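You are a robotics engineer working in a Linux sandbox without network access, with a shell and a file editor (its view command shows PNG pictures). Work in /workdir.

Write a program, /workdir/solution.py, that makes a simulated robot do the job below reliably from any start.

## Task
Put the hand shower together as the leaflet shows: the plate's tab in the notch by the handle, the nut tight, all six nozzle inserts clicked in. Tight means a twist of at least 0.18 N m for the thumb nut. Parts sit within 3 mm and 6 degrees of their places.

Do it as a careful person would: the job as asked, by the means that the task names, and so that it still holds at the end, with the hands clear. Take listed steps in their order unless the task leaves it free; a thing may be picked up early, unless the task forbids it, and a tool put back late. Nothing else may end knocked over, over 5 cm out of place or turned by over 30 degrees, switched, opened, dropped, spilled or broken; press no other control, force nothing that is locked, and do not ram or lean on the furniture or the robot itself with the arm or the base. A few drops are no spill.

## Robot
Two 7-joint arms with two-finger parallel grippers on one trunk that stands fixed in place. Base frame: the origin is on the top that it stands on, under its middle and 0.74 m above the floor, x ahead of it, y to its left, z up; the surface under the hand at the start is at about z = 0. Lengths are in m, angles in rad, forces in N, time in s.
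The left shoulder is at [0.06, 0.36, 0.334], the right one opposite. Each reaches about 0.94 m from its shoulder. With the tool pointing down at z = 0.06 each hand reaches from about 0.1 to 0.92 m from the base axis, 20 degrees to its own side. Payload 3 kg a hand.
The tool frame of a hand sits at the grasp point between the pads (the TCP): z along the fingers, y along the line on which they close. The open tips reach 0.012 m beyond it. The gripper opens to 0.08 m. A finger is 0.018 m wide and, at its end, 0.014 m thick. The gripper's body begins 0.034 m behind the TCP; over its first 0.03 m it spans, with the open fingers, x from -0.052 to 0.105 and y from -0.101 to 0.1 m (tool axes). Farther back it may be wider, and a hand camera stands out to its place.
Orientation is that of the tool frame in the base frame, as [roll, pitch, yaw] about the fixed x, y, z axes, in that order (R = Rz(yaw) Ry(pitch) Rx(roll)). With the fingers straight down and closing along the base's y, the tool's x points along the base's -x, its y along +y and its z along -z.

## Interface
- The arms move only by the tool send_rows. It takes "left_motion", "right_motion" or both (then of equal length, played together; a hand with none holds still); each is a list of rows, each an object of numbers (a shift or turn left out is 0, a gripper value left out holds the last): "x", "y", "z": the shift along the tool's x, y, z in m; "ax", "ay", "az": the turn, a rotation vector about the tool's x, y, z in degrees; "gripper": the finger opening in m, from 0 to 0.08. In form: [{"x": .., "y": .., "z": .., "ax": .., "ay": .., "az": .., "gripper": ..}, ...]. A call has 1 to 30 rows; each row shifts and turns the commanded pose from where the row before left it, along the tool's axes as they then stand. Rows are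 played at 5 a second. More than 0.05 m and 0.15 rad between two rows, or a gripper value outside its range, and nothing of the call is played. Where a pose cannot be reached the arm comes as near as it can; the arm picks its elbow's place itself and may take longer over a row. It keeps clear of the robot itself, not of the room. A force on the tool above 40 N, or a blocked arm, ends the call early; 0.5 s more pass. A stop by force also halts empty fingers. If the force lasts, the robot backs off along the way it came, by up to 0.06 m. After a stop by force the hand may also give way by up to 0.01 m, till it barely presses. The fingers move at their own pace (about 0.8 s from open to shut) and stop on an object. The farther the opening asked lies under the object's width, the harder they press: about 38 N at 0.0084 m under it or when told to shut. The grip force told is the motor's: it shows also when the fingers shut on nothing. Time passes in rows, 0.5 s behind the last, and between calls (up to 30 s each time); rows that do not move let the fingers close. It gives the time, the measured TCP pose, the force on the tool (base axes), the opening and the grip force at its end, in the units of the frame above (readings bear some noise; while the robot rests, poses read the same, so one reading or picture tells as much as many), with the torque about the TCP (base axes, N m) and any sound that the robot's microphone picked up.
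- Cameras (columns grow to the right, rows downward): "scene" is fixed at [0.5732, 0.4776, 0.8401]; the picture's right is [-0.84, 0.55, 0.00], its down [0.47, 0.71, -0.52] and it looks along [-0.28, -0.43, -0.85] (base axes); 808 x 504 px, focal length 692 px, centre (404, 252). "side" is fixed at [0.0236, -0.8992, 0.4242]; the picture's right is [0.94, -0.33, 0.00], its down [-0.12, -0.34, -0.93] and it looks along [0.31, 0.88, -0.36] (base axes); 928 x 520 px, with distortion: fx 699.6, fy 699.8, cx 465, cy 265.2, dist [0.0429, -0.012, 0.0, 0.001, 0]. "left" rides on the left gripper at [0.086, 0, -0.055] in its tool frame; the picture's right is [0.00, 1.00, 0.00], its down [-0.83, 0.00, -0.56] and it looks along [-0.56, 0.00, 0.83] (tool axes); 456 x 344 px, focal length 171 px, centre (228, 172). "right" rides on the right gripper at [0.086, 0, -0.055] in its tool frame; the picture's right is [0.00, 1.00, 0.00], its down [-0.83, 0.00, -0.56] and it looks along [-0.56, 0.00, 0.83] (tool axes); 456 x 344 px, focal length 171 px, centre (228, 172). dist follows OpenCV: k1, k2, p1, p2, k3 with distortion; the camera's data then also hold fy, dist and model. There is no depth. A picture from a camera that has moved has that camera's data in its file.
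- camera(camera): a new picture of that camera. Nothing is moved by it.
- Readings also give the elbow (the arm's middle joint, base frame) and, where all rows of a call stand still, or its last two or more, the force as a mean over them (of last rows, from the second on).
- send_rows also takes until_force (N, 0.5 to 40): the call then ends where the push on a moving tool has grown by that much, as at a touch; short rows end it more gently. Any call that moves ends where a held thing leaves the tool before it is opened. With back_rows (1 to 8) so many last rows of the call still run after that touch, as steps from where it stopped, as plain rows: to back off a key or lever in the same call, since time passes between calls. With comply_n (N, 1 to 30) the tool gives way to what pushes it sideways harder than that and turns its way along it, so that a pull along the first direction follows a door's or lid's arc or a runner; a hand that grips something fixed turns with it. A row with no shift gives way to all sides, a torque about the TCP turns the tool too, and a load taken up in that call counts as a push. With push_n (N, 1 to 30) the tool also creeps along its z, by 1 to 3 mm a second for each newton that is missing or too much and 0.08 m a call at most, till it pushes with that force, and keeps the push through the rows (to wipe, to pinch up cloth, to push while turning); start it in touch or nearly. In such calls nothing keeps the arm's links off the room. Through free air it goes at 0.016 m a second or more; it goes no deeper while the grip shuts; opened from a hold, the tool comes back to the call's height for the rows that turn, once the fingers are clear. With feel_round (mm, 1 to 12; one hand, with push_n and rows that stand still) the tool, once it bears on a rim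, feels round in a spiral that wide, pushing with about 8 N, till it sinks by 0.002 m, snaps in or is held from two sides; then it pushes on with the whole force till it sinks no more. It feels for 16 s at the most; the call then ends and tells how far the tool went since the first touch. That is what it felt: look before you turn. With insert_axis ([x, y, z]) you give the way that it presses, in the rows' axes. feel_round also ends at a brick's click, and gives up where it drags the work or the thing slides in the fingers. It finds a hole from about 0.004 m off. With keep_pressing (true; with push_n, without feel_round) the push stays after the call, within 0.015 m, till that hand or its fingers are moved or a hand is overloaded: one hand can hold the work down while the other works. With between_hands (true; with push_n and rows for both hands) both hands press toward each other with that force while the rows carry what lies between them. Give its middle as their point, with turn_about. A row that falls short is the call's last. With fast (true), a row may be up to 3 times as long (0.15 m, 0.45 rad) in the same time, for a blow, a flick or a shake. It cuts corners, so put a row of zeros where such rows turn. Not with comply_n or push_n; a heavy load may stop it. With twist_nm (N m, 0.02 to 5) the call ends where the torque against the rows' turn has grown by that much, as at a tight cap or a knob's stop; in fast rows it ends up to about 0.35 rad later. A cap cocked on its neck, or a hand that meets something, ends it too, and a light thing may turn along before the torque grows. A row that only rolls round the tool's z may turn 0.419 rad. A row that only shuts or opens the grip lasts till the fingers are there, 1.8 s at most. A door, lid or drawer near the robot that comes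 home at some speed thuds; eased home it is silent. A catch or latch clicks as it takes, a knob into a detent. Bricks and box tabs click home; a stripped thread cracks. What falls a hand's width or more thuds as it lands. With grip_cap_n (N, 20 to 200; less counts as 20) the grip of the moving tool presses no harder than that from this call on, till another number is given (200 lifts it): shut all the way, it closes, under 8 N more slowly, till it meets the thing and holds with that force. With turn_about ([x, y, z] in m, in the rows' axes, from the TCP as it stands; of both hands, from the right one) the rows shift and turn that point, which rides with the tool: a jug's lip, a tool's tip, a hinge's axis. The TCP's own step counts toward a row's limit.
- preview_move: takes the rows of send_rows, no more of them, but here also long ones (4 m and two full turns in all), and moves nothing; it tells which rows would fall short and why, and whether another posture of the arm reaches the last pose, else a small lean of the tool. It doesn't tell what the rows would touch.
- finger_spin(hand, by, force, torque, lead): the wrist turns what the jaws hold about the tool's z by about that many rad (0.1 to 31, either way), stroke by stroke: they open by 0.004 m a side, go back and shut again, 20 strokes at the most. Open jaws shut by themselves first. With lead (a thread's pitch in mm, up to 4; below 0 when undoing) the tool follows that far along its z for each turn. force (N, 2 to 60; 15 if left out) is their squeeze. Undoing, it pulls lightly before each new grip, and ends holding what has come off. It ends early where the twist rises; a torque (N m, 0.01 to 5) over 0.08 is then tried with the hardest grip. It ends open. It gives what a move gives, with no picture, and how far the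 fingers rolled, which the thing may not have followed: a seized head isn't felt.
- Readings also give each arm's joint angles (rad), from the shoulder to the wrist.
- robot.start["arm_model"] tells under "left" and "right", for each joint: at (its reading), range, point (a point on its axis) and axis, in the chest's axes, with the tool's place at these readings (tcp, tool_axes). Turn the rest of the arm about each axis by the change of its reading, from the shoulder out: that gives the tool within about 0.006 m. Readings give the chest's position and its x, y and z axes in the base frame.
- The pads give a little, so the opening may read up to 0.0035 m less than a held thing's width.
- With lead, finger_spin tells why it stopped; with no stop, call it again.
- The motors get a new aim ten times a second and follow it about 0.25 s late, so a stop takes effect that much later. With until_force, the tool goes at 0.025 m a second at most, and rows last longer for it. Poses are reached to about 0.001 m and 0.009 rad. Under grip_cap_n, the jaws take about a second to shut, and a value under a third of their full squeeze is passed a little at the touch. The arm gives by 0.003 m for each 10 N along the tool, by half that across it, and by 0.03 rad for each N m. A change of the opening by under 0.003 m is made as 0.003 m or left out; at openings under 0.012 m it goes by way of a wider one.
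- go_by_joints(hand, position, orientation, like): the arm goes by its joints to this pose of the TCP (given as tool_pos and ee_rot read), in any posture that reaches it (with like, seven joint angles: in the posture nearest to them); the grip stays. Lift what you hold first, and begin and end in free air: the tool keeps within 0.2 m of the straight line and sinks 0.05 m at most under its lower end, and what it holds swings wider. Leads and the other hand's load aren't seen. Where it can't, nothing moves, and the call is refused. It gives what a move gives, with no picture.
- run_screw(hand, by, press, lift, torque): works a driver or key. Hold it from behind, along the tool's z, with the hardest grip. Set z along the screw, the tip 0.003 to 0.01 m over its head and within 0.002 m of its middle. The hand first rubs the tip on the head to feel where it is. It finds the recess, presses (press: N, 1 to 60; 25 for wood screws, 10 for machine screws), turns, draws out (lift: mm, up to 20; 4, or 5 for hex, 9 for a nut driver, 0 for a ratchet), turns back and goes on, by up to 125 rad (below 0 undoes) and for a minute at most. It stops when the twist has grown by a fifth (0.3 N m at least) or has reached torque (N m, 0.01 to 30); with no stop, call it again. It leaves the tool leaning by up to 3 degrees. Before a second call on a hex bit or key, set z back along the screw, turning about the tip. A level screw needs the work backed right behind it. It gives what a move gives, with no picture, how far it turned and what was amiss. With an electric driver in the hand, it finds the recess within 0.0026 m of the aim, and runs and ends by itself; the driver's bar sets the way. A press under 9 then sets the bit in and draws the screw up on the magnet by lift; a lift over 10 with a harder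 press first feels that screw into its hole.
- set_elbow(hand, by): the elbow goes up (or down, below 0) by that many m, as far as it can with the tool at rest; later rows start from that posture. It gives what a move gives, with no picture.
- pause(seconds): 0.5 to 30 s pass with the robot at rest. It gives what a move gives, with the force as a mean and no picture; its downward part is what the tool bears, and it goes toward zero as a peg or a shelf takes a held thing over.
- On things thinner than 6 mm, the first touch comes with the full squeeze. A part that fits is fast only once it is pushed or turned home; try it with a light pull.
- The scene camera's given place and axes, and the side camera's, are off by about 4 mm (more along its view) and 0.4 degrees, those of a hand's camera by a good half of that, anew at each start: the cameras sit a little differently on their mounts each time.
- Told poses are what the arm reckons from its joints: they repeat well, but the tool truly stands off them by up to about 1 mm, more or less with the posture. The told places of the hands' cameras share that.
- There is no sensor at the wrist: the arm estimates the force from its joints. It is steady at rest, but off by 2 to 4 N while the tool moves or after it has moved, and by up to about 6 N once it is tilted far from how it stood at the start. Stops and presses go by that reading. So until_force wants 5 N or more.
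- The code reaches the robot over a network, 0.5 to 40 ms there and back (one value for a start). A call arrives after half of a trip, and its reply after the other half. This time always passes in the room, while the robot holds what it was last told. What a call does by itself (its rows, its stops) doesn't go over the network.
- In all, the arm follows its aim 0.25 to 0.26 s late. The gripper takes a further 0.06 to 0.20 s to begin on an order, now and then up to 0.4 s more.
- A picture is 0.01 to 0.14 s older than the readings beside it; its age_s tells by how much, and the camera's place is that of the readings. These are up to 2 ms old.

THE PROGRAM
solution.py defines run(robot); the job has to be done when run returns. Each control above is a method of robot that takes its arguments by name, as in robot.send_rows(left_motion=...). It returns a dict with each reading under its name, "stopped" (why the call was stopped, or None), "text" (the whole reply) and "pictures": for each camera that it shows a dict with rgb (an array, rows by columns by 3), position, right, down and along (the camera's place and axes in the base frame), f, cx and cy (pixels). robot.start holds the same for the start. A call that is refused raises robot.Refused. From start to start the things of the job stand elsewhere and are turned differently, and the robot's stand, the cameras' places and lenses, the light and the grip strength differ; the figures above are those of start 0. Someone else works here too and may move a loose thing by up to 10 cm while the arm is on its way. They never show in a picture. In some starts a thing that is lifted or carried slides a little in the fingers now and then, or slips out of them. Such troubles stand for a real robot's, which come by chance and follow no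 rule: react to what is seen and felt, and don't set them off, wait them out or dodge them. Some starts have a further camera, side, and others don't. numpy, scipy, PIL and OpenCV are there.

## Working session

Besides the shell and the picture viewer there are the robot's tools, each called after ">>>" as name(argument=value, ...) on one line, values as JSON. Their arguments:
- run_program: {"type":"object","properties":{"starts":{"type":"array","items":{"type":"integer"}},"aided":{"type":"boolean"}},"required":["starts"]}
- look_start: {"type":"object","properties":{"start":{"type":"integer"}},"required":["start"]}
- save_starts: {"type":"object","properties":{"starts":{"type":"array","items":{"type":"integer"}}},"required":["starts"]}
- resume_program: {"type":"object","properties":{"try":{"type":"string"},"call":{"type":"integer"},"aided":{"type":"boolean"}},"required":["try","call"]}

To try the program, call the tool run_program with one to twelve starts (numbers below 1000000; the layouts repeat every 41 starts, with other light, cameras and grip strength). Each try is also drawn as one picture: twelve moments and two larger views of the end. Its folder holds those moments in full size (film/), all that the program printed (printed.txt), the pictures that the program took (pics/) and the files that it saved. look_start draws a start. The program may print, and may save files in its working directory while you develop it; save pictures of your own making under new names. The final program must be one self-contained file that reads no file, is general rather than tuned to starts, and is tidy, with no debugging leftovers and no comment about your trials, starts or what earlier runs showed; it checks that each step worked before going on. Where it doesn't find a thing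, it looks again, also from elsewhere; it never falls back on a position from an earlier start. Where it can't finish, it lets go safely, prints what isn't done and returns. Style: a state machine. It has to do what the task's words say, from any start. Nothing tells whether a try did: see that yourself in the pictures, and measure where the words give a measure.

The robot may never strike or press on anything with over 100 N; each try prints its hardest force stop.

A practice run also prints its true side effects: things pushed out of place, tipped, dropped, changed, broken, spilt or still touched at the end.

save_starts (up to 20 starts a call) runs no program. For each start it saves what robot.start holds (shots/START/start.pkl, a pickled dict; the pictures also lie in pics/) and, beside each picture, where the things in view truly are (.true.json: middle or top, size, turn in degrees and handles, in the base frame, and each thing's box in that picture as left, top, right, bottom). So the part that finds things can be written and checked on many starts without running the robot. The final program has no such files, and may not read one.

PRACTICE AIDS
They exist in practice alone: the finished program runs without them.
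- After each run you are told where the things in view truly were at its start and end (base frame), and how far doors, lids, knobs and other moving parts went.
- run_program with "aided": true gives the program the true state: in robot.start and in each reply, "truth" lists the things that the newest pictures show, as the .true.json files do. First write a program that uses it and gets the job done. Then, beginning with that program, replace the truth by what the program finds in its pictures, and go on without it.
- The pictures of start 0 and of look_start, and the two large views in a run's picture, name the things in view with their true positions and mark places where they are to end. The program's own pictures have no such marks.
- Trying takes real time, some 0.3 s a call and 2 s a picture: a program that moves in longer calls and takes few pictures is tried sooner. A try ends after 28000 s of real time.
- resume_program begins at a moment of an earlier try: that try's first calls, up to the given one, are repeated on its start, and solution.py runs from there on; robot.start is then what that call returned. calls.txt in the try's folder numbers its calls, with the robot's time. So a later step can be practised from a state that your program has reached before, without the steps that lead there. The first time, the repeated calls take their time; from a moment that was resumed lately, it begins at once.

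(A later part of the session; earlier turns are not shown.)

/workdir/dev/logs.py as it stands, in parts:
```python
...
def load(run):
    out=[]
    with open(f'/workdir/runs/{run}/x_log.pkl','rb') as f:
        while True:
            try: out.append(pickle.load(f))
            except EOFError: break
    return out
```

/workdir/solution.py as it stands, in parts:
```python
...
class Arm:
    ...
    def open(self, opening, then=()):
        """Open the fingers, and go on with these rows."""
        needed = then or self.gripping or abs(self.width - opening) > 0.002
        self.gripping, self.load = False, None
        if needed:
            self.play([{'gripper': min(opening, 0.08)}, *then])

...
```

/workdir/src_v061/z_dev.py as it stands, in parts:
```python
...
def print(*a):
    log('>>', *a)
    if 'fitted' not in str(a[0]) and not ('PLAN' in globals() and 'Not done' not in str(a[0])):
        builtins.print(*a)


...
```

>>> run_program(starts=[177,186,137,145,0], aided=true)

```text
start 177: the program ran to its end; ended at 687 s after 500 calls; force stops 0; side effects: none; picture: runs/065_start177/film.png
truly, at the start (base frame, m): shower body middle [0.2, -0.243, 0.028], turned -90.0 degrees; flow disc middle [0.069, -0.083, 0.005], turned -110.0 degrees; rotor middle [0.089, 0.004, 0.006], turned -87.0 degrees; face plate middle [0.298, 0.043, 0.01], turned -58.0 degrees; spray ring middle [0.115, 0.167, 0.004], turned -88.0 degrees; nozzle insert middle [0.299, -0.375, 0.015], turned -90.0 degrees; nozzle insert middle [0.299, -0.43, 0.015], turned -90.0 degrees; nozzle insert middle [0.299, -0.485, 0.015], turned -90.0 degrees; nozzle insert middle [0.351, -0.375, 0.015], turned -90.0 degrees; nozzle insert middle [0.351, -0.43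, 0.015], turned -90.0 degrees; nozzle insert middle [0.351, -0.485, 0.015], turned -90.0 degrees; thumb nut middle [0.063, -0.478, 0.006], turned -52.0 degrees; leaflet middle [0.544, -0.113, 0.133], turned -93.0 degrees
truly, at the end (base frame, m): shower body middle [0.277, 0.044, 0.028], turned -111.0 degrees; flow disc middle [0.305, 0.112, 0.017], turned -103.0 degrees; rotor middle [0.305, 0.112, 0.027], turned -122.0 degrees; face plate middle [0.303, 0.108, 0.04], turned -113.0 degrees; spray ring middle [0.305, 0.111, 0.044], turned 60.0 degrees; nozzle insert middle [0.34, 0.097, 0.041], turned -158.0 degrees; nozzle insert middle [0.274, 0.089, 0.041], turned 142.0 degrees; nozzle insert middle [0.27, 0.126, 0.041], turned -98.0 degrees; nozzle insert middle [0.335, 0.134, 0.041], turned 55.0 degrees; nozzle insert middle [0.309, 0.074, 0.041], turned 97.0 degrees; nozzle insert middle [0.3, 0.149, 0.041], turned -8.0 degrees; thumb nut middle [0.304, 0.112, 0.055], turned -67.0 degrees
The hand shower is put together.

start 186: the program ran to its end; ended at 589 s after 449 calls; force stops 0; side effects: none; picture: runs/065_start186/film.png
truly, at the start (base frame, m): shower body middle [0.19, -0.191, 0.028], turned -96.0 degrees; flow disc middle [0.161, 0.045, 0.005], turned -130.0 degrees; rotor middle [0.173, 0.146, 0.006], turned -91.0 degrees; face plate middle [0.35, -0.003, 0.01], turned -71.0 degrees; spray ring middle [0.296, 0.161, 0.004], turned -75.0 degrees; nozzle insert middle [0.349, -0.325, 0.015], turned -90.0 degrees; nozzle insert middle [0.349, -0.38, 0.015], turned -90.0 degrees; nozzle insert middle [0.349, -0.435, 0.015], turned -90.0 degrees; nozzle insert middle [0.401, -0.325, 0.015], turned -90.0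 degrees; nozzle insert middle [0.401, -0.38, 0.015], turned -90.0 degrees; nozzle insert middle [0.401, -0.435, 0.015], turned -90.0 degrees; thumb nut middle [0.186, -0.366, 0.006], turned -73.0 degrees; leaflet middle [0.571, -0.022, 0.133], turned -82.0 degrees
truly, at the end (base frame, m): shower body middle [0.27, 0.041, 0.028], turned -114.0 degrees; flow disc middle [0.299, 0.108, 0.017], turned -148.0 degrees; rotor middle [0.299, 0.108, 0.027], turned 41.0 degrees; face plate middle [0.298, 0.105, 0.04], turned -114.0 degrees; spray ring middle [0.299, 0.109, 0.044], turned -152.0 degrees; nozzle insert middle [0.33, 0.131, 0.041], turned 112.0 degrees; nozzle insert middle [0.303, 0.07, 0.041], turned -159.0 degrees; nozzle insert middle [0.264, 0.123, 0.041], turned -107.0 degrees; nozzle insert middle [0.295, 0.146, 0.041], turned -26.0 degrees; nozzle insert middle [0.334, 0.093, 0.041], turned 36.0 degrees; nozzle insert middle [0.268, 0.086, 0.041], turned -68.0 degrees; thumb nut middle [0.299, 0.108, 0.055], turned 125.0 degrees
lift_out: the right arm finds no way there
lift_out: the right arm finds no way there
lift_out: the right arm finds no way there
The hand shower is put together.

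start 137: the program ran to its end; ended at 610 s after 475 calls; force stops 0; side effects: none; picture: runs/065_start137/film.png
truly, at the start (base frame, m): shower body middle [0.227, -0.278, 0.028], turned -106.0 degrees; flow disc middle [0.216, -0.075, 0.005], turned -101.0 degrees; rotor middle [0.082, -0.056, 0.006], turned -125.0 degrees; face plate middle [0.355, -0.005, 0.01], turned -62.0 degrees; spray ring middle [0.255, 0.155, 0.004], turned -62.0 degrees; nozzle insert middle [0.349, -0.425, 0.015], turned -90.0 degrees; nozzle insert middle [0.349, -0.48, 0.015], turned -90.0 degrees; nozzle insert middle [0.349, -0.535, 0.015], turned -90.0 degrees; nozzle insert middle [0.401, -0.425, 0.015], turned -90.0 degrees; nozzle insert middle [0.401, -0.48, 0.015], turned -90.0 degrees; nozzle insert middle [0.401, -0.535, 0.015], turned -90.0 degrees; thumb nut middle [0.11, -0.466, 0.006], turned -128.0 degrees; leaflet middle [0.565, -0.12, 0.133], turned -94.0 degrees
truly, at the end (base frame, m): shower body middle [0.282, 0.041, 0.028], turned -104.0 degrees; flow disc middle [0.3, 0.111, 0.017], turned -86.0 degrees; rotor middle [0.3, 0.111, 0.027], turned -107.0 degrees; face plate middle [0.299, 0.109, 0.04], turned -104.0 degrees; spray ring middle [0.3, 0.113, 0.044], turned 147.0 degrees; nozzle insert middle [0.31, 0.076, 0.041], turned 91.0 degrees; nozzle insert middle [0.289, 0.149, 0.041], turned 1.0 degrees; nozzle insert middle [0.337, 0.103, 0.041], turned 90.0 degrees; nozzle insert middle [0.273, 0.085, 0.041], turned -89.0 degrees; nozzle insert middle [0.263, 0.122, 0.041], turned 62.0 degrees; nozzle insert middle [0.326, 0.139, 0.041], turned -60.0 degrees; thumb nut middle [0.3, 0.112, 0.055], turned 177.0 degrees
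The hand shower is put together.

start 145: the program ran to its end; ended at 685 s after 507 calls; force stops 0; side effects: none; picture: runs/065_start145/film.png
truly, at the start (base frame, m): shower body middle [0.19, -0.191, 0.028], turned -96.0 degrees; flow disc middle [0.161, 0.045, 0.005], turned -130.0 degrees; rotor middle [0.173, 0.146, 0.006], turned -91.0 degrees; face plate middle [0.35, -0.003, 0.01], turned -71.0 degrees; spray ring middle [0.296, 0.161, 0.004], turned -75.0 degrees; nozzle insert middle [0.349, -0.325, 0.015], turned -90.0 degrees; nozzle insert middle [0.349, -0.38, 0.015], turned -90.0 degrees; nozzle insert middle [0.349, -0.435, 0.015], turned -90.0 degrees; nozzle insert middle [0.401, -0.325, 0.015], turned -90.0 degrees; nozzle insert middle [0.401, -0.38, 0.015], turned -90.0 degrees; nozzle insert middle [0.401, -0.435, 0.015], turned -90.0 degrees; thumb nut middle [0.186, -0.366, 0.006], turned -73.0 degrees; leaflet middle [0.571, -0.022, 0.133], turned -82.0 degrees
truly, at the end (base frame, m): shower body middle [0.271, 0.044, 0.028], turned -115.0 degrees; flow disc middle [0.302, 0.11, 0.017], turned -132.0 degrees; rotor middle [0.302, 0.11, 0.027], turned 85.0 degrees; face plate middle [0.301, 0.108, 0.04], turned -115.0 degrees; spray ring middle [0.303, 0.111, 0.044], turned -153.0 degrees; nozzle insert middle [0.337, 0.094, 0.041], turned -129.0 degrees; nozzle insert middle [0.306, 0.073, 0.041], turned -162.0 degrees; nozzle insert middle [0.268, 0.127, 0.041], turned -175.0 degrees; nozzle insert middle [0.334, 0.132, 0.041], turned 49.0 degrees; nozzle insert middle [0.3, 0.149, 0.041], turned -99.0 degrees; nozzle insert middle [0.271, 0.089, 0.041], turned -100.0 degrees; thumb nut middle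 [0.302, 0.11, 0.055], turned 61.0 degrees
the flow disc left the fingers
the flow disc is not in its place
The hand shower is put together.

start 0: the program ran to its end; ended at 600 s after 478 calls; force stops 0; side effects: none; picture: runs/065_start0/film.png
truly, at the start (base frame, m): shower body middle [0.19, -0.091, 0.028], turned -67.0 degrees; flow disc middle [0.197, 0.118, 0.005], turned -68.0 degrees; rotor middle [0.099, 0.207, 0.006], turned -75.0 degrees; face plate middle [0.346, 0.177, 0.01], turned -63.0 degrees; spray ring middle [0.336, 0.31, 0.004], turned -118.0 degrees; nozzle insert middle [0.349, -0.225, 0.015], turned -90.0 degrees; nozzle insert middle [0.349, -0.28, 0.015], turned -90.0 degrees; nozzle insert middle [0.349, -0.335, 0.015], turned -90.0 degrees; nozzle insert middle [0.401, -0.225, 0.015], turned -90.0 degrees; nozzle insert middle [0.401, -0.28, 0.015], turned -90.0 degrees; nozzle insert middle [0.401, -0.335, 0.015], turned -90.0 degrees; thumb nut middle [0.255, -0.373, 0.006], turned -75.0 degrees; leaflet middle [0.561, -0.108, 0.133], turned -85.0 degrees
truly, at the end (base frame, m): shower body middle [0.26, 0.05, 0.028], turned -124.0 degrees; flow disc middle [0.301, 0.111, 0.017], turned -95.0 degrees; face plate middle [0.299, 0.108, 0.04], turned -124.0 degrees; spray ring middle [0.302, 0.11, 0.044], turned -57.0 degrees; nozzle insert middle [0.335, 0.127, 0.041], turned -139.0 degrees; nozzle insert middle [0.298, 0.073, 0.041], turned 71.0 degrees; nozzle insert middle [0.27, 0.132, 0.041], turned -139.0 degrees; nozzle insert middle [0.304, 0.148, 0.041], turned -19.0 degrees; nozzle insert middle [0.333, 0.089, 0.041], turned 10.0 degrees; nozzle insert middle [0.267, 0.094, 0.041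], turned -64.0 degrees; thumb nut middle [0.301, 0.111, 0.055], turned 155.0 degrees
The hand shower is put together.
```

```bash
cd /workdir; cp sol_v061.py solution.py; cat > dev/legs.py <<'EOF'
import sys, glob, pickle, numpy as np
np.set_printoptions(precision=2, suppress=True, linewidth=220)
L = []
for p in sorted(glob.glob(f'runs/{sys.argv[1]}_*/x_legs.pkl')):
    f = open(p, 'rb')
    while True:
        try: L.append(dict(pickle.load(f), run=p[14:-11]))
        except EOFError: break
dev = np.array([np.abs(e['got'] - e['like']).max() for e in L]); q2 = np.array([abs(e['like'][1]) for e in L]); off = np.array([e['off'] for e in L])
print(len(L), 'legs')
for a, b in zip([0, .02, .05, .1, .2, .4], [.02, .05, .1, .2, .4, 2]):
    m = (q2 >= a) & (q2 < b)
    if m.any(): print(f'|q2| {a}-{b}: n {m.sum()} dev med {np.median(dev[m]):.3f} p90 {np.percentile(dev[m], 90):.3f} max {dev[m].max():.3f}  tool off max {off[m].max():.3f}')
for k in np.argsort(-off)[:8]:
    e = L[k]; print(e['run'], e['t'], e['hand'], e['q0'], e['like'], e['got'], f"off {e['off']:.3f} room {e['plan'][0].min():.3f}>{e['true'][0].min():.3f} h {e['plan'][1].min():.3f}>{e['true'][1].min():.3f}")
print('lowest', sorted((round(e['true'][1].min(), 3), e['run'], e['t']) for e in L)[:4])
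print('tightest', sorted((round(e['true'][0].min(), 3), e['run'], e['t']) for e in L)[:4])
EOF
python3 dev/legs.py 065 | sed 's/np.float64//g'
```

```text
572 legs
|q2| 0-0.02: n 25 dev med 0.115 p90 0.215 max 0.690  tool off max 0.004
|q2| 0.02-0.05: n 21 dev med 0.089 p90 0.181 max 0.261  tool off max 0.004
|q2| 0.05-0.1: n 60 dev med 0.044 p90 0.129 max 0.168  tool off max 0.005
|q2| 0.1-0.2: n 108 dev med 0.031 p90 0.061 max 0.120  tool off max 0.003
|q2| 0.2-0.4: n 247 dev med 0.027 p90 0.056 max 0.126  tool off max 0.004
|q2| 0.4-2: n 111 dev med 0.012 p90 0.042 max 0.072  tool off max 0.004
145 61.6 left [-1.21  0.36 -0.04  1.88  0.02  0.9   0.44] [-1.3  -0.07  0.04  2.93  0.01  0.28  1.08] [-1.19 -0.07 -0.09  2.93 -0.02  0.27  1.11] off 0.005 room 0.045>0.045 h 0.092>0.092
145 486.1 right [-0.8   0.68  1.34  2.9  -2.42  0.48  1.63] [-0.67  0.24  1.23  2.68 -2.69 -0.2   1.3 ] [-0.66  0.23  1.2   2.69 -2.6  -0.21  1.19] off 0.004 room 0.004>0.004 h 0.074>0.074
145 301.1 right [-0.11  0.35  0.88  2.51 -2.02  0.16  0.65] [-0.77  0.63  1.33  2.87 -2.46  0.4   1.67] [-0.8   0.67  1.33  2.88 -2.43  0.43  1.6 ] off 0.004 room 0.014>0.010 h 0.061>0.059
186 502.6 right [ 0.77  0.35  0.28  2.16 -0.15  0.65  0.63] [-0.1  -0.    0.2   2.9   0.    0.24 -0.43] [ 0.1  -0.    0.    2.9  -0.    0.24 -0.43] off 0.004 room 0.064>0.064 h 0.080>0.080
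0 265.8 right [ 0.33 -0.32  1.17  2.58  1.42  0.48 -1.36] [-0.13 -0.67  1.84  2.85  2.24  0.37 -1.33] [-0.1  -0.71  1.83  2.86  2.23  0.41 -1.28] off 0.004 room 0.014>0.010 h 0.080>0.079
177 40.7 left [-0.55  0.2  -0.66  2.18  0.58  0.68  2.46] [-0.19  0.96 -1.3   2.36  1.19  1.03  2.38] [-0.2   0.93 -1.29  2.36  1.18  1.01  2.4 ] off 0.004 room 0.040>0.040 h 0.064>0.066
177 232.7 right [ 0.2  -0.71 -0.78  2.55 -0.52  1.2  -0.76] [ 0.89 -0.05 -0.7   2.78  0.08  0.87 -1.04] [ 0.81 -0.04 -0.61  2.77  0.08  0.87 -1.04] off 0.004 room 0.040>0.041 h 0.078>0.078
186 62.4 left [-1.55  0.17  0.41  2.54  1.54  0.01  1.31] [-1.87  0.22  0.93  2.7   2.62 -0.35  0.86] [-1.94  0.23  1.03  2.72  2.54 -0.36  0.95] off 0.004 room 0.020>0.019 h 0.077>0.077
lowest [((0.059), '145', 301.1), ((0.06), '186', 213.0), ((0.06), '186', 412.6), ((0.061), '177', 475.5)]
tightest [((-0.008), '186', 6.8), ((-0.007), '177', 6.8), ((-0.006), '0', 8.0), ((-0.004), '0', 184.6)]
```

```bash
cd /workdir; ls; ls src dev; cat dev/mk.sh; diff -r src src_v061
```

```text
__pycache__
dev
pics
runs
shots
sol_v035.py
sol_v045.py
sol_v046.py
sol_v052.py
sol_v061.py
solution.py
src
src_v023
src_v029
src_v033
src_v035
src_v037
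src_v044
src_v045
src_v046
src_v052
src_v056
src_v061
start0
dev:
b1.py
cal_left1.npy
e1.py
e2.py
e3.py
e4.py
e5.py
ed.py
edge.py
ends.py
exp.sh
f1.py
f2.py
f3.py
f4.py
fake.py
fk.sh
g1.py
g2.py
geo.py
h1.py
h2.py
h3.py
h4.py
h5.py
h6.py
h7.py
h8.py
h9.py
hand.py
hand2.py
k1.py
k10.py
k11.py
k12.py
k13.py
k14.py
k15.py
k16.py
k17.py
k2.py
k3.py
k4.py
k5.py
k6.py
k7.py
k8.py
k9.py
kin0.py
lean.py
legs.py
lib0.py
logs.py
m.png
m2.png
mk.sh
mont.py
overlay.py
p1.py
pa.sh
paths.py
pl.sh
pv.py
resume.py
sc0.png
sc1.png
sc1.py
sc2.png
sc3.png
sheet.py
show.sh
sum.py
sum2.py
t1.py
t10.py
t11.py
t12.py
t2.py
t3.py
t4.py
t5.py
t6.py
t7.py
t8.py
t9.py
top.py
v0.py
v1.py
v2.py
v3.py
v4.py
v5.py
v6.py
v7.py
v8.py
vis.py

src:
a_motion.py
b_stub.py
b_vision.py
c_arm.py
d_job.py
t_drop.py
t_ins.py
t_plan.py
t_state.py
t_stress.py
t_tamper.py
t_trace.py
t_yaw.py
z_dev.py
#!/bin/bash
# mk.sh dev|final [extra]
cd /workdir/src
case $1 in
 dev) cat a_motion.py b_vision.py c_arm.py d_job.py z_dev.py $2 > ../solution.py;;
 final) cat a_motion.py b_vision.py c_arm.py d_job.py > ../solution.py;;
esac
python3 -m py_compile ../solution.py
diff -r src/c_arm.py src_v061/c_arm.py
101,106d100
<     def stops_to(self, q):
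<         """The postures by which to go to posture q, clear of the room."""
<         way = self.planner.path(self.q, q)
<         return [posture for a, b in zip(way, way[1:])
<                 for posture in np.linspace(a, b, 2 + int(np.abs(b - a).max() / 1.2))[1:]]
< 
108,109c102,106
<         """Go to a pose in posture q. Where the robot takes up another posture on the way, plan anew."""
<         stops, changes = self.stops_to(q), 0
---
>         """Go to a pose in posture q along a path that is clear of the room."""
>         way = self.planner.path(self.q, q)
>         stops = [posture for a, b in zip(way, way[1:])
>                  for posture in np.linspace(a, b, 2 + int(np.abs(b - a).max() / 1.2))[1:]]
>         halvings = 0
111,112d107
<             if changes > 6:
<                 raise OutOfReach(f'the {self.hand} arm does not follow its path')
119c114,117
<                 stops, changes = [(self.q + stops[0]) / 2, *stops], changes + 1
---
>                 halvings += 1
>                 if halvings > 6:
>                     raise
>                 stops.insert(0, (self.q + stops[0]) / 2)
123,124c121
<             if np.abs(self.q - stops.pop(0)).max() > 0.1 and stops:
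<                 stops, changes = self.stops_to(q), changes + 1
---
>             stops.pop(0)
Only in src: t_trace.py
```

```bash
cd /workdir; bash dev/mk.sh final; wc solution.py; sed -n 1,520p solution.py
```

```text
 1636  9469 80970 solution.py
"""Put the hand shower together with two arms and their hand cameras.

The left hand stacks the flow disc, rotor, face plate and spray ring on the body's stud and slides
the body to where both arms reach it. The right hand hands the thumb nut over and holds the handle
while the left screws the nut down, then clicks the six inserts in. Lengths are in m, angles in rad.
"""
import re
from collections import namedtuple
from contextlib import suppress
from dataclasses import dataclass, replace
from itertools import product

import cv2
import numpy as np
from scipy.ndimage import gaussian_filter, map_coordinates
from scipy.optimize import least_squares
from scipy.spatial.transform import Rotation

UP = np.array([0.0, 0.0, 1.0])


class Setback(Exception):
    """A step did not work; the state machine decides what to try next."""


class OutOfReach(Setback):
    """No clear posture of the arm does the move."""


# ------------------------------------------------------------------------------------ geometry

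def turn(axis, angle):
    """Rotation matrices about the x (0), y (1) or z (2) axis, for one angle or an array of them."""
    angle = np.asarray(angle, float)
    i, j = (axis + 1) % 3, (axis + 2) % 3
    matrix = np.zeros(angle.shape + (3, 3))
    matrix[..., axis, axis] = 1
    matrix[..., i, i] = matrix[..., j, j] = np.cos(angle)
    matrix[..., j, i], matrix[..., i, j] = np.sin(angle), -np.sin(angle)
    return matrix


def ray(angle):
    """Level unit vectors at these angles from the x axis."""
    angle = np.asarray(angle, float)
    return np.stack([np.cos(angle), np.sin(angle), np.zeros_like(angle)], -1)


def bearing(vector):
    return np.arctan2(vector[1], vector[0])


def wrap(angle):
    return (angle + np.pi) % (2 * np.pi) - np.pi


def at_height(point, z):
    return np.array([point[0], point[1], z])


def apart(a, b):
    """Level distance between two points."""
    return np.hypot(a[0] - b[0], a[1] - b[1])


def pointing_down(heading, lean=0.0):
    """Tool axes with the camera on the side of heading; a positive lean lifts the camera."""
    return turn(2, heading) @ np.diag([1.0, -1.0, -1.0]) @ turn(1, lean)


def heading_and_lean(axes):
    return bearing(axes[:, 0]), np.arcsin(axes[2, 0])


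def raised(pose, height):
    return pose[0] + height * UP, pose[1]


def backed(pose, distance):
    return pose[0] - distance * pose[1][:, 2], pose[1]


def between(a, b, share):
    """The pose that lies this share of the way from pose a to pose b."""
    swing = Rotation.from_matrix(a[1].T @ b[1]).as_rotvec()
    return a[0] + share * (b[0] - a[0]), a[1] @ Rotation.from_rotvec(share * swing).as_matrix()


def gap(a, b):
    """Distance and angle between two poses."""
    return np.linalg.norm(b[0] - a[0]), Rotation.from_matrix(a[1].T @ b[1]).magnitude()


class Box(namedtuple('Box', 'centre half axes', defaults=[np.eye(3)])):
    def distance(self, points):
        out = np.abs((points - self.centre) @ self.axes) - self.half
        return np.linalg.norm(np.maximum(out, 0), axis=-1) + np.minimum(out.max(-1), 0)


class Post(namedtuple('Post', 'centre radius foot top bore', defaults=[-1])):
    """An upright cylinder, hollow if it has a bore."""

    def distance(self, points):
        out = np.hypot(points[..., 0] - self.centre[0], points[..., 1] - self.centre[1])
        side = np.maximum(out - self.radius, self.bore - out)
        ends = np.maximum(self.foot - points[..., 2], points[..., 2] - self.top)
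        return np.hypot(np.maximum(side, 0), np.maximum(ends, 0)) + np.minimum(np.maximum(side, ends), 0)


# The walls and the shelf over the table, taken as nearer than they are; the mast with its foot and clamp.
FIXTURES = [
    Box((1.12, 0, 0), (0.5, 2, 2)), Box((0, 1.07, 0), (2, 0.5, 2)), Box((0, -1.4, 0), (2, 0.5, 2)),
    Box((0.89, 0, 1.14), (0.5, 2, 0.5)),
    Post((0, 0), 0.052, 0, 0.055), Post((0, 0), 0.035, 0, 0.13),
    Box((0, 0, 0.097), (0.083, 0.023, 0.011)),
    Box((-0.08, 0, 0.37), (0.02, 0.02, 0.28), turn(1, -0.32)),
]


# ---------------------------------------------------------------------------------- kinematics

JOINT_AXES = (2, 1, 2, 1, 2, 1, 2)
LINKS = np.array([[0, 0, 0], [0, 0, 0], [0.0825, 0, 0.316], [-0.0825, 0, 0.384], [0, 0, 0],
                  [-0.088, 0, 0], [0, 0, 0.207]])
JOINT_SIGNS = {'right': np.ones(7), 'left': np.array([-1.0, 1, -1, 1, -1, 1, -1])}
# Balls that cover the right arm, whose mirror image is the left: link, place from the link's far end, radius.
BALLS = (
    [(1, (0, y, 0), 0.062) for y in (-0.07, 0.07)] + [(1, (0, 0, z), 0.062) for z in (0.1, 0.19)]
    + [(2, (-0.06, 0, -0.05), 0.06)] + [(2, (0, y, 0), 0.06) for y in (-0.05, 0.05)]
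    + [(3, (0, 0, z), 0.058) for z in (-0.29, -0.21)]
    + [(4, (0, y, -0.11), 0.045) for y in (-0.055, 0.075)] + [(4, (0, y, 0), 0.055) for y in (-0.055, 0.04, 0.085)]
    + [(5, (0, 0, z), 0.049) for z in (-0.01, 0.04)]
    + [(6, (0, 0, -0.125), 0.046), (6, (-0.056, 0, -0.122), 0.03)]
    + [(6, (0, y, -0.066), 0.032) for y in (-0.07, -0.035, 0, 0.035, 0.07)]
    + [(6, (0, y, -0.095), 0.032) for y in (-0.07, 0.07)]
    + [(6, (0.05, 0, -0.08), 0.016), (6, (0.088, 0, -0.058), 0.019)])


def chain(shoulder, q):
    """Far ends and axes of the seven links, for postures q of shape (n, 7)."""
    end, axes, links = shoulder, np.eye(3), []
    for joint, (axis, link) in enumerate(zip(JOINT_AXES, LINKS)):
        axes = axes @ turn(axis, q[:, joint])
        end = end + axes @ link
        links.append((end, axes))
    return links


def postures(shoulder, limits, point, axes):
    """The postures that put the tool at this pose, found along a sweep of the last joint."""
    q7 = np.tile(np.arange(*limits[6], 0.02), 4)
    wrist_branch = np.repeat([1, 1, -1, -1], len(q7) // 4)
    shoulder_branch = np.repeat([1, -1, 1, -1], len(q7) // 4)
    link6 = axes @ turn(2, -q7)
    span = point - axes @ LINKS[6] - link6 @ LINKS[5] - shoulder
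    upper, fore = np.linalg.norm(LINKS[2:4], axis=1)
    with np.errstate(invalid='ignore'):
        q4 = np.arccos(((span ** 2).sum(1) - upper ** 2 - fore ** 2) / (2 * upper * fore))
        q4 += np.arcsin(LINKS[2, 0] / upper) - np.arcsin(LINKS[3, 0] / fore)
        span4 = turn(1, -q4) @ LINKS[2] + LINKS[3]
        span6 = np.einsum('nji,nj->ni', link6, span)
        q6 = np.arctan2(-span6[:, 0], span6[:, 2])
        q6 += wrist_branch * np.arccos(span4[:, 2] / np.hypot(span6[:, 0], span6[:, 2]))
        q6 = wrap(q6 - 1.5) + 1.5
        span5 = np.einsum('nij,nj->ni', turn(1, q6), span6) * np.sign(span4[:, :1])
        q5 = -np.arctan2(span5[:, 1], span5[:, 0])
        link3 = link6 @ turn(1, -q6) @ turn(2, -q5) @ turn(1, -q4)
        q2 = shoulder_branch * np.arccos(np.clip(link3[:, 2, 2], -1, 1))
        link3 = link3 * shoulder_branch[:, None, None]
        q = np.stack([np.arctan2(link3[:, 1, 2], link3[:, 0, 2]), q2,
                      np.arctan2(link3[:, 2, 1], -link3[:, 2, 0]), q4, q5, q6, q7], 1)
    return q[((q > limits[:, 0]) & (q < limits[:, 1])).all(1)]


def follow(shoulder, q, points, axes):
    """Postures near q that put the tool at the given poses, and by how much they miss them."""
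    for _ in range(4):
        links = chain(shoulder, q)
        tool, tool_axes = links[-1]
        error = np.hstack([points - tool, 0.5 * np.cross(tool_axes, axes, axis=1).sum(2)])
        jacobian = np.empty((len(q), 6, 7))
        for joint, axis in enumerate(JOINT_AXES):
            direction = links[joint][1][:, :, axis]
            jacobian[:, :3, joint] = np.cross(direction, tool - links[max(joint - 1, 0)][0])
            jacobian[:, 3:, joint] = direction
        pull = np.linalg.solve(jacobian @ jacobian.transpose(0, 2, 1) + 1e-4 * np.eye(6), error[..., None])
        q = q + (jacobian.transpose(0, 2, 1) @ pull)[..., 0]
    return q, np.linalg.norm(error, axis=1)


class Planner:
    """Chooses postures for one arm, and joint paths between them that keep clear of the room."""

    TRAVEL_FLOOR = 0.06     # between places the arm stays above all that lies on the table
    TRAVEL_GAP = 0.02
    LINK_GAP = 0.02         # the thick links keep this much farther from the table than the hand
    OWN_GAP = 0.034         # the robot keeps its wrist this far from its shoulder

    def __init__(self, hand, model):
        self.shoulder = np.array(model['point'][1]) + 0.334 * UP
        self.mirror = np.array([1, JOINT_SIGNS[hand][0], 1])
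        self.limits = np.sort(np.array(model['range']) * JOINT_SIGNS[hand][:, None], axis=1)
        self.limits[1, 0] = -1.15           # leaning farther back, the arm folds onto itself
        self.limits[6] += (0.2, -0.2)       # at the last joint's stop the elbow would swing out
        self.base = [Post(self.shoulder, 0.09, 0, 0.06), Post(self.shoulder, 0.114, 0.055, 0.1),
                     Post(self.shoulder, 0.058, 0, 0.38)]
        self.obstacles = []
        self.other_arm = np.empty((0, 3)), np.empty(0)
        self.opening = 0.08
        self.load_radius = 0.0
        self.random = np.random.default_rng(0)

    def tool_pose(self, q):
        point, axes = chain(self.shoulder, q[None])[-1]
        return point[0], axes[0]

    def balls(self, q, with_load=True):
        """Centres (n, balls, 3) and radii of the balls round the arm, its fingers and its load."""
        half = self.opening / 2
        balls = BALLS + [(6, (0, side * (half + out), z), radius) for side in (-1, 1)
                         for out, z, radius in ((0, 0.005, 0.005), (0.007, 0, 0.01), (0.016, -0.022, 0.012))]
        if with_load and self.load_radius > 0.02:
            balls += [(6, (self.load_radius - 0.01) * ray(a), 0.01) for a in np.arange(8) * np.pi / 4]
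        links = chain(self.shoulder, q)
        centres = np.stack([links[k][0] + links[k][1] @ (self.mirror * place) for k, place, _ in balls], 1)
        return centres, np.array([radius for _, _, radius in balls])

    def clearance(self, q, with_load=True):
        """For each posture, the least gap to an obstacle and the height of its lowest point."""
        centres, radii = self.balls(q, with_load)
        gaps = np.min([obstacle.distance(centres) for obstacle in self.obstacles], axis=0)
        outer = [k for k, ball in enumerate(BALLS) if ball[0] >= 4][0]
        own = [post.distance(centres[:, outer:]) for post in self.base]
        own += [np.linalg.norm(centres[:, outer:] - centres[:, [k]], axis=2) - radii[k] - self.OWN_GAP
                for k in range(3)]
        gaps[:, outer:] = np.min([gaps[:, outer:], *own], axis=0)
        for centre, radius in zip(*self.other_arm):
            gaps = np.minimum(gaps, np.linalg.norm(centres - centre, axis=2) - radius - 0.018)
        spare = self.LINK_GAP * (radii > 0.04)
        return (gaps - radii).min(1), (centres[..., 2] - radii - spare).min(1)

    def slack(self, q):
        """How far each joint is from its nearer stop."""
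        return np.minimum(q - self.limits[:, 0], self.limits[:, 1] - q)

    def strain(self, q):
        return (0.04 / np.maximum(self.slack(q), 0.005)).sum(1) + 0.3 * q[:, 2] ** 2

    def rank(self, routes, q_now):
        """{route number: (cost, first posture)} for the routes that the arm can follow.

        A route is a list of tool poses, joined by straight moves; all have equally many.
        """
        numbers, entries = [], []
        for number, route in enumerate(routes):
            q = postures(self.shoulder, self.limits, *route[0])
            q = q[(np.abs(q[:, 0]) < 2.4) & (np.abs(q[:, 2]) < 2.0)]
            for family in (q[np.abs(q[:, 4]) < 1.5], q[np.abs(q[:, 4]) >= 1.5]):
                cost = self.strain(family) + 0.3 * np.abs(family - q_now).max(1, initial=0)
                best = family[np.argsort(cost)[[k * k for k in range(16) if k * k < len(cost)]]]
                numbers += [number] * len(best)
                entries += list(best)
        if not entries:
            return {}
        numbers, entries = np.array(numbers), np.array(entries)
        q, strain = entries, self.strain(entries)
        room, height = self.clearance(q)
        good = height > self.TRAVEL_FLOOR
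        for leg in range(1, len(routes[0])):
            for share in (1 / 3, 2 / 3, 1):
                poses = [between(route[leg - 1], route[leg], share) for route in routes]
                q, miss = follow(self.shoulder, q, *(np.array(part)[numbers] for part in zip(*poses)))
                gaps, height = self.clearance(q, with_load=False)
                good &= (miss < 0.002) & (height > 0.001) & (self.slack(q).min(1) > 0.04)
                room, strain = np.minimum(room, gaps), np.maximum(strain, self.strain(q))
        good &= room > 0.001
        cost = strain + 0.3 * np.abs(entries - q_now).max(1) + 2 * np.maximum(1 - room / 0.035, 0) ** 2
        ranked = {}
        for k in np.argsort(cost):
            if good[k]:
                ranked.setdefault(numbers[k], (cost[k], entries[k]))
        return ranked

    def path(self, start, goal):
        """Postures from start to goal with clear straight joint moves between them."""
        ends = np.array([start, goal])
        end_room, end_height = self.clearance(ends)
        most_rise = max(-0.5, *(self.tool_pose(end)[1][2, 2] + 0.2 for end in ends))    # of the fingers' direction

        def clear(a, b):
            q = np.linspace(a, b, 2 + int(np.abs(b - a).max() / 0.04))
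            away = 0.03 * np.abs(q[:, None] - ends).max(2) - 0.004
            room, height = self.clearance(q)
            return ((room > np.minimum((end_room + away).min(1), self.TRAVEL_GAP))
                    & (height > np.minimum((end_height + away).min(1), self.TRAVEL_FLOOR))
                    & (chain(self.shoulder, q)[-1][1][:, 2, 2] < most_rise)).all()

        if clear(start, goal):
            return [start, goal]
        trees = [[[start]], [[goal]]]
        for attempt in range(1500):
            grown, other = trees[attempt % 2], trees[1 - attempt % 2]
            aim = start + self.random.uniform(-0.2, 1.2) * (goal - start) + self.random.normal(0, 0.45, 7)
            aim = np.clip(aim, self.limits[:, 0] + 0.06, self.limits[:, 1] - 0.06)
            branch = min(grown, key=lambda b: np.abs(b[-1] - aim).sum())
            tip = branch[-1] + (aim - branch[-1]) * min(1, 0.5 / np.abs(aim - branch[-1]).max())
            if clear(branch[-1], tip):
                grown.append(branch + [tip])
                nearest = min(other, key=lambda b: np.abs(b[-1] - tip).sum())
                if clear(tip, nearest[-1]):
                    way = branch + [tip] + nearest[::-1]
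                    return self.shorten(way[::-1] if attempt % 2 else way, clear)
        raise OutOfReach('no clear path')

    def shorten(self, way, clear):
        """Leave out the corners of a path, or pull them in, as far as it stays clear."""
        for share in (1, 0.5, 1, 0.5, 0.25, 1, 0.25):
            k = 1
            while k < len(way) - 1:
                corner = way[k] + share * ((way[k - 1] + way[k + 1]) / 2 - way[k])
                if clear(way[k - 1], corner) and clear(corner, way[k + 1]):
                    way[k:k + 1] = [] if share == 1 else [corner]
                    k -= share == 1
                k += 1
        return way


# --------------------------------------------------------------------------------------- parts

Place = namedtuple('Place', 'point yaw')    # the middle of a thing's foot, and where it points
# How a dropped part lies: its middle, the height of its lowest point, its tilt and which way that goes.
Lie = namedtuple('Lie', 'score middle floor tilt yaw')
# Points of a thing, or of its surroundings, that all have one look.
Mark = namedtuple('Mark', 'look points')
# A round outline with more of a colour inside than outside. Its radius and height are given for
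# the side away from the camera, and for the side toward it if they differ there.
Edge = namedtuple('Edge', 'colour far near centre', defaults=[None, np.zeros(3)])
# Marks are the same all round, and the first lies on the thing itself; pointers tell its yaw.
Shape = namedtuple('Shape', 'marks edges pointers', defaults=[()])

LIGHT, PLAIN, BLUE = np.array([[0.7, 0.7, 0.7], [3.7, -7.4, 3.7], [-1.4, 0, 1.4]])


@dataclass(eq=False)
class Part:
    name: str
    radius: float
    height: float
    width: float    # between the fingers
    hold: float     # height of the grasp point over the part's foot
    entry: float    # height of the foot where the part first meets the head
    seat: float     # height of the foot once the part is fitted
    look: str
    rims: np.ndarray    # points on its outline, from where the fingers take it if it has been dropped
    shape: Shape
    fitted: list = None     # its marks once it is fitted, where the shape's first won't do
    rests: tuple = (0, 90)  # the tilts, in degrees, at which it tends to lie and which its outline tells apart
    by_rim: float = 0.0     # how far it is told by the contrast along its first rim, rather than by its look


def circle(radius, z, centre=0.0, count=24):
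    return centre + radius * ray(np.arange(count) * 2 * np.pi / count) + z * UP


def rims(*circles):
    return np.concatenate([circle(radius, z, count=16) for radius, z in circles])


def plate_shape(top, empty_holes, *pointers):
    """The face plate with its top at this height, and inserts in all but the empty holes."""
    holes = HOLE_CIRCLE * ray(HOLE_ANGLES)
    edges = [Edge(-LIGHT, (0.006, top), centre=hole) if number in empty_holes
             else Edge(-LIGHT, (0.01, top + 0.009), (0.01, top), hole) for number, hole in enumerate(holes)]
    return Shape([Mark('white', circle(0.052, top)), Mark('table', circle(0.064, top - 0.003))],
                 [Edge(LIGHT, (0.0558, top), (0.0558, top - 0.002)), *edges],
                 [Mark('spot', circle(0.002, top, holes[:, None], 4).reshape(-1, 3)),
                  Mark('white', HOLE_CIRCLE * ray(HOLE_ANGLES + np.pi / 6) + top * UP),
                  Mark('dark', circle(0.002, top, 0.058 * ray(0), 6)), *pointers])


HOLE_ANGLES = np.radians([30, 90, 150, 210, 270, 330])
HOLE_CIRCLE = 0.038
HANDLE_WIDTH = 0.026
HANDLE = Mark('not table', np.linspace((0.07, 0, 0.024), (0.12, 0, 0.024), 12))
STUD = Mark('warm', circle(0.0015, 0.056))
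BODY_SHAPE = Shape([Mark('not table', circle(0.051, 0.035)), Mark('table', circle(0.062, 0.035)),
                    Mark('warm', np.linspace((0, 0, 0.035), (0, 0, 0.056), 4)), Mark('not warm', circle(0.04, 0.0125))],
                   [Edge(PLAIN, (0.0563, 0.034)), Edge(-LIGHT, (0.0043, 0.0125), centre=0.042 * ray(0))],
                   [HANDLE])
LEAFLET_MARKS = [Mark('not table', np.linspace((0.01, -0.2, 0.02), (0.01, 0.2, 0.02), 21)),
                 Mark('table', np.linspace((-0.012, -0.2, 0), (-0.012, 0.2, 0), 21))] + [
    Mark(look, np.linspace((0.005, side * y, 0.01), (0.03, side * y, 0.057), 4))
    for side in (-1, 1) for look, y in (('not table', 0.198), ('table', 0.222))]

DISC = Part(
    'flow disc', 0.027, 0.009, 0.053, 0.0143, 0.057, 0.012, 'blue', rims((0.0265, 0.004), (0.0265, -0.004)),
    Shape([Mark('blue', circle(0.0245, 0.009)), Mark('blue', circle(0.012, 0.009)),
           Mark('table', circle(0.034, 0.005))],
          [Edge(BLUE + 0.5 * LIGHT, (0.027, 0.008))]))
ROTOR = Part(
    'rotor', 0.014, 0.012, 0.027, 0.0143, 0.057, 0.021, 'orange', rims((0.0134, 0.0055), (0.0134, -0.0055)),
    Shape([Mark('orange', circle(0.0105, 0.012)), Mark('table', circle(0.022, 0.006))],
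          [Edge(-BLUE, (0.0138, 0.012), (0.0138, 0.001))]))
PLATE = Part(
    'face plate', 0.058, 0.019, 0.028, 0.0235, 0.057, 0.030, 'white',
    rims((0.055, -0.006), (0.024, -0.006), (0.012, 0.003), (0.03, -0.016)),
    plate_shape(0.01, range(6)), plate_shape(0.01, range(6)).pointers, (0, 22, 40), 0.5)
RING = Part(
    'spray ring', 0.0203, 0.008, 0.040, 0.0143, 0.057, 0.040, 'dark', rims((0.0195, 0.0035), (0.0195, -0.0035)),
    Shape([Mark('dark', circle(0.0175, 0.006)), Mark('table', circle(0.006, 0.004)),
           Mark('table', circle(0.028, 0.004))],
          [Edge(PLAIN, (0.0203, 0.008), (0.0203, 0)), Edge(-PLAIN, (0.0148, 0), (0.0148, 0.008))]),
    [Mark('dark', circle(0.0175, 0.006)), Mark('not dark', circle(0.0115, 0.009))])
NUT = Part(
    'thumb nut', 0.017, 0.012, 0.033, 0.0143, 0.058, 0.049, 'thing', rims((0.0172, 0.0045), (0.008, -0.0055)),
    Shape([Mark('grey', circle(0.007, 0.012)), Mark('grey', circle(0.012, 0.012)), Mark('table', circle(0.024, 0.008))],
          [Edge(LIGHT + 0.5 * PLAIN, (0.0151, 0.0115), (0.0166, 0.009))]),
    [Mark('not warm', circle(0.002, 0.008))])
INSERT = Part(
    'nozzle insert', 0.01, 0.017, 0.0185, 0.0217, 0.042, 0.032, 'slate',
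    rims((0.0096, 0.004), (0.0096, -0.004), (0.0056, -0.012)),
    Shape([Mark('grey', circle(0.003, 0.017)), Mark('grey', circle(0.007, 0.015)), Mark('warm', circle(0.017, 0.01))],
          [Edge(BLUE, (0.0098, 0.017), (0.0098, 0.009))]),
    [Mark('spot', circle(0.008, 0.016))], (0, 60, 90, 180))
INSERT_FOOT = 0.006     # as the inserts stand in their board
# On the plate, the nut has no look of its own; only the rim of its top shows.
NUT_ON_PLATE = replace(NUT, rims=rims((0.016, 0.004), (0.012, -0.0055)), rests=(0, 15, 30), by_rim=1.0)


def blob(part):
    """A loose description of a part, however it lies on the table."""
    core = np.concatenate([circle(share * part.radius, 0.01) for share in ((0.85,) if part is RING else (0.3, 0.7))])
    return Shape([Mark(part.look, core), Mark(f'not {part.look}', circle(part.radius + 0.013, 0.008))], [])


def posts(part, foot):
    """Cylinders that enclose an upright part."""
    steps = [(part.radius, 0.01), (part.width / 2, part.height)] if part is PLATE else [(part.radius, part.height)]
    return [Post(foot, radius, 0, foot[2] + height) for radius, height in steps]


def leaflet_box(foot):
    """The leaning leaflet and the space behind it; till it is found, all that it might take up."""
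    point, yaw = foot or Place(np.array([0.41, -0.12, 0]), 0.0)
    axes = turn(2, yaw) @ turn(1, 0.484)
    return Box(point + axes @ (0.1, 0, 0.15), (0.1, 0.21 if foot else 0.42, 0.152), axes)


# -------------------------------------------------------------------------------------- vision

CAMERA = np.array([0.086, 0, -0.055])       # in the tool frame
FINGER_ROW, PLATE_ROW = 208, 120            # the fingers, or a held plate, hide the picture from here down
GOOD_MATCH = 0.55


def ramp(values, none, full):
    return np.clip((values - none) / (full - none), 0, 1)


def grid(centre, reach, step):
    """Level points up to reach from the centre."""
    steps = np.arange(-reach, reach + step / 2, step)
    offsets = np.stack(np.meshgrid(steps, steps, [0]), -1).reshape(-1, 3)
    return centre + offsets[np.linalg.norm(offsets, axis=1) < reach + step / 2]


class View:
    """A hand camera's picture, with its colours taken relative to the table's."""

    def __init__(self, picture, mount, load=None):
        self.picture, self.mount = picture, mount
        self.last_row = PLATE_ROW if load is PLATE else FINGER_ROW
        rgb = picture['rgb'].astype(np.float32) + 6
        red, green, blue = np.log(cv2.GaussianBlur(rgb, (0, 0), 0.8)).transpose(2, 0, 1)
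        tints = np.stack([(red + green + blue) / 3, green - (red + blue) / 2, blue - red], -1)
        greenest = np.percentile(tints[:FINGER_ROW, :, 1], 90)
        table = np.median(tints[np.abs(tints[..., 1] - greenest) < 0.05], axis=0)
        self.light, greener, bluer = (tints - table).transpose(2, 0, 1)
        neutral = table - (0, 0.135, 0.07)
        self.rgb = rgb / np.exp(neutral @ [[1, 1, 1], [-1 / 3, 2 / 3, -1 / 3], [-1 / 2, 0, 1 / 2]])
        glaring = rgb.min(-1) > 230     # such pixels have lost the camera's colour cast
        self.rgb[glaring] = self.rgb[glaring].mean(-1, keepdims=True)
        untinted = ramp(np.abs(bluer), 0.45, 0.25)
        plain = ramp(greener, -0.04, -0.09)
        darker = cv2.morphologyEx(self.light, cv2.MORPH_BLACKHAT, np.ones((41, 41)))
        warm, thing = ramp(bluer, -0.2, -0.4), plain * untinted
        by_wood = cv2.dilate(warm, np.ones((5, 5)))     # wood tints what is next to it
        cool = np.maximum(ramp(bluer, -0.06, -0.03), by_wood)
        self.looks = {'table': (1 - plain) * untinted, 'spot': ramp(darker, 0.1, 0.25), 'thing': thing,
                      'blue': ramp(bluer, 0.2, 0.5), 'warm': warm, 'orange': ramp(bluer, -0.5, -0.9),
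                      'white': thing * ramp(self.light, 0.05, 0.3), 'grey': thing * ramp(self.light, -0.4, -0.2),
                      'slate': thing * cool * ramp(self.light, 0.5, 0.3),
                      'dark': ramp(greener, -0.02, -0.07) * ramp(self.light, 0.35, 0.1)}
        self.looks.update({f'not {name}': 1 - look for name, look in self.looks.items()})

    def project(self, points, mount=None):
        """Pixel columns and rows of points in the base frame."""
        picture, mount = self.picture, self.mount if mount is None else mount
        told_axes = np.array([picture['right'], picture['down'], picture['along']]).T
        seen = ((points - picture['position']) @ told_axes - mount[:3]) @ Rotation.from_rotvec(mount[3:]).as_matrix()
        centre = np.array([picture['cx'], picture['cy']]) - 0.5
        return centre + picture['f'] * seen[..., :2] / np.maximum(seen[..., 2:], 1e-3)

    def shows(self, pixels):
        return ((pixels > 0) & (pixels < (self.rgb.shape[1] - 1, self.last_row))).all(-1)

    def share(self, look, pixels, unseen=0.4):
        """The share of these pixels that has this look."""
        shown = self.shows(pixels)
        columns, rows = np.moveaxis(np.where(shown[..., None], pixels + 0.5, 0).astype(int), -1, 0)
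        return np.where(shown, self.looks[look][rows, columns], unseen).mean(-1)

    def match(self, marks, points, yaws=0.0, unseen=0.4):
        """How well each mark is met (0 to 1) by a thing at these points and yaws."""
        axes = turn(2, -np.asarray(yaws))
        return np.array([self.share(look, self.project(points[..., None, :] + spots @ axes), unseen)
                         for look, spots in marks])

    def fill(self, look, rims):
        """How well a thing with these rims fills a patch of this look (0 to 1), and leaves none of it over."""
```

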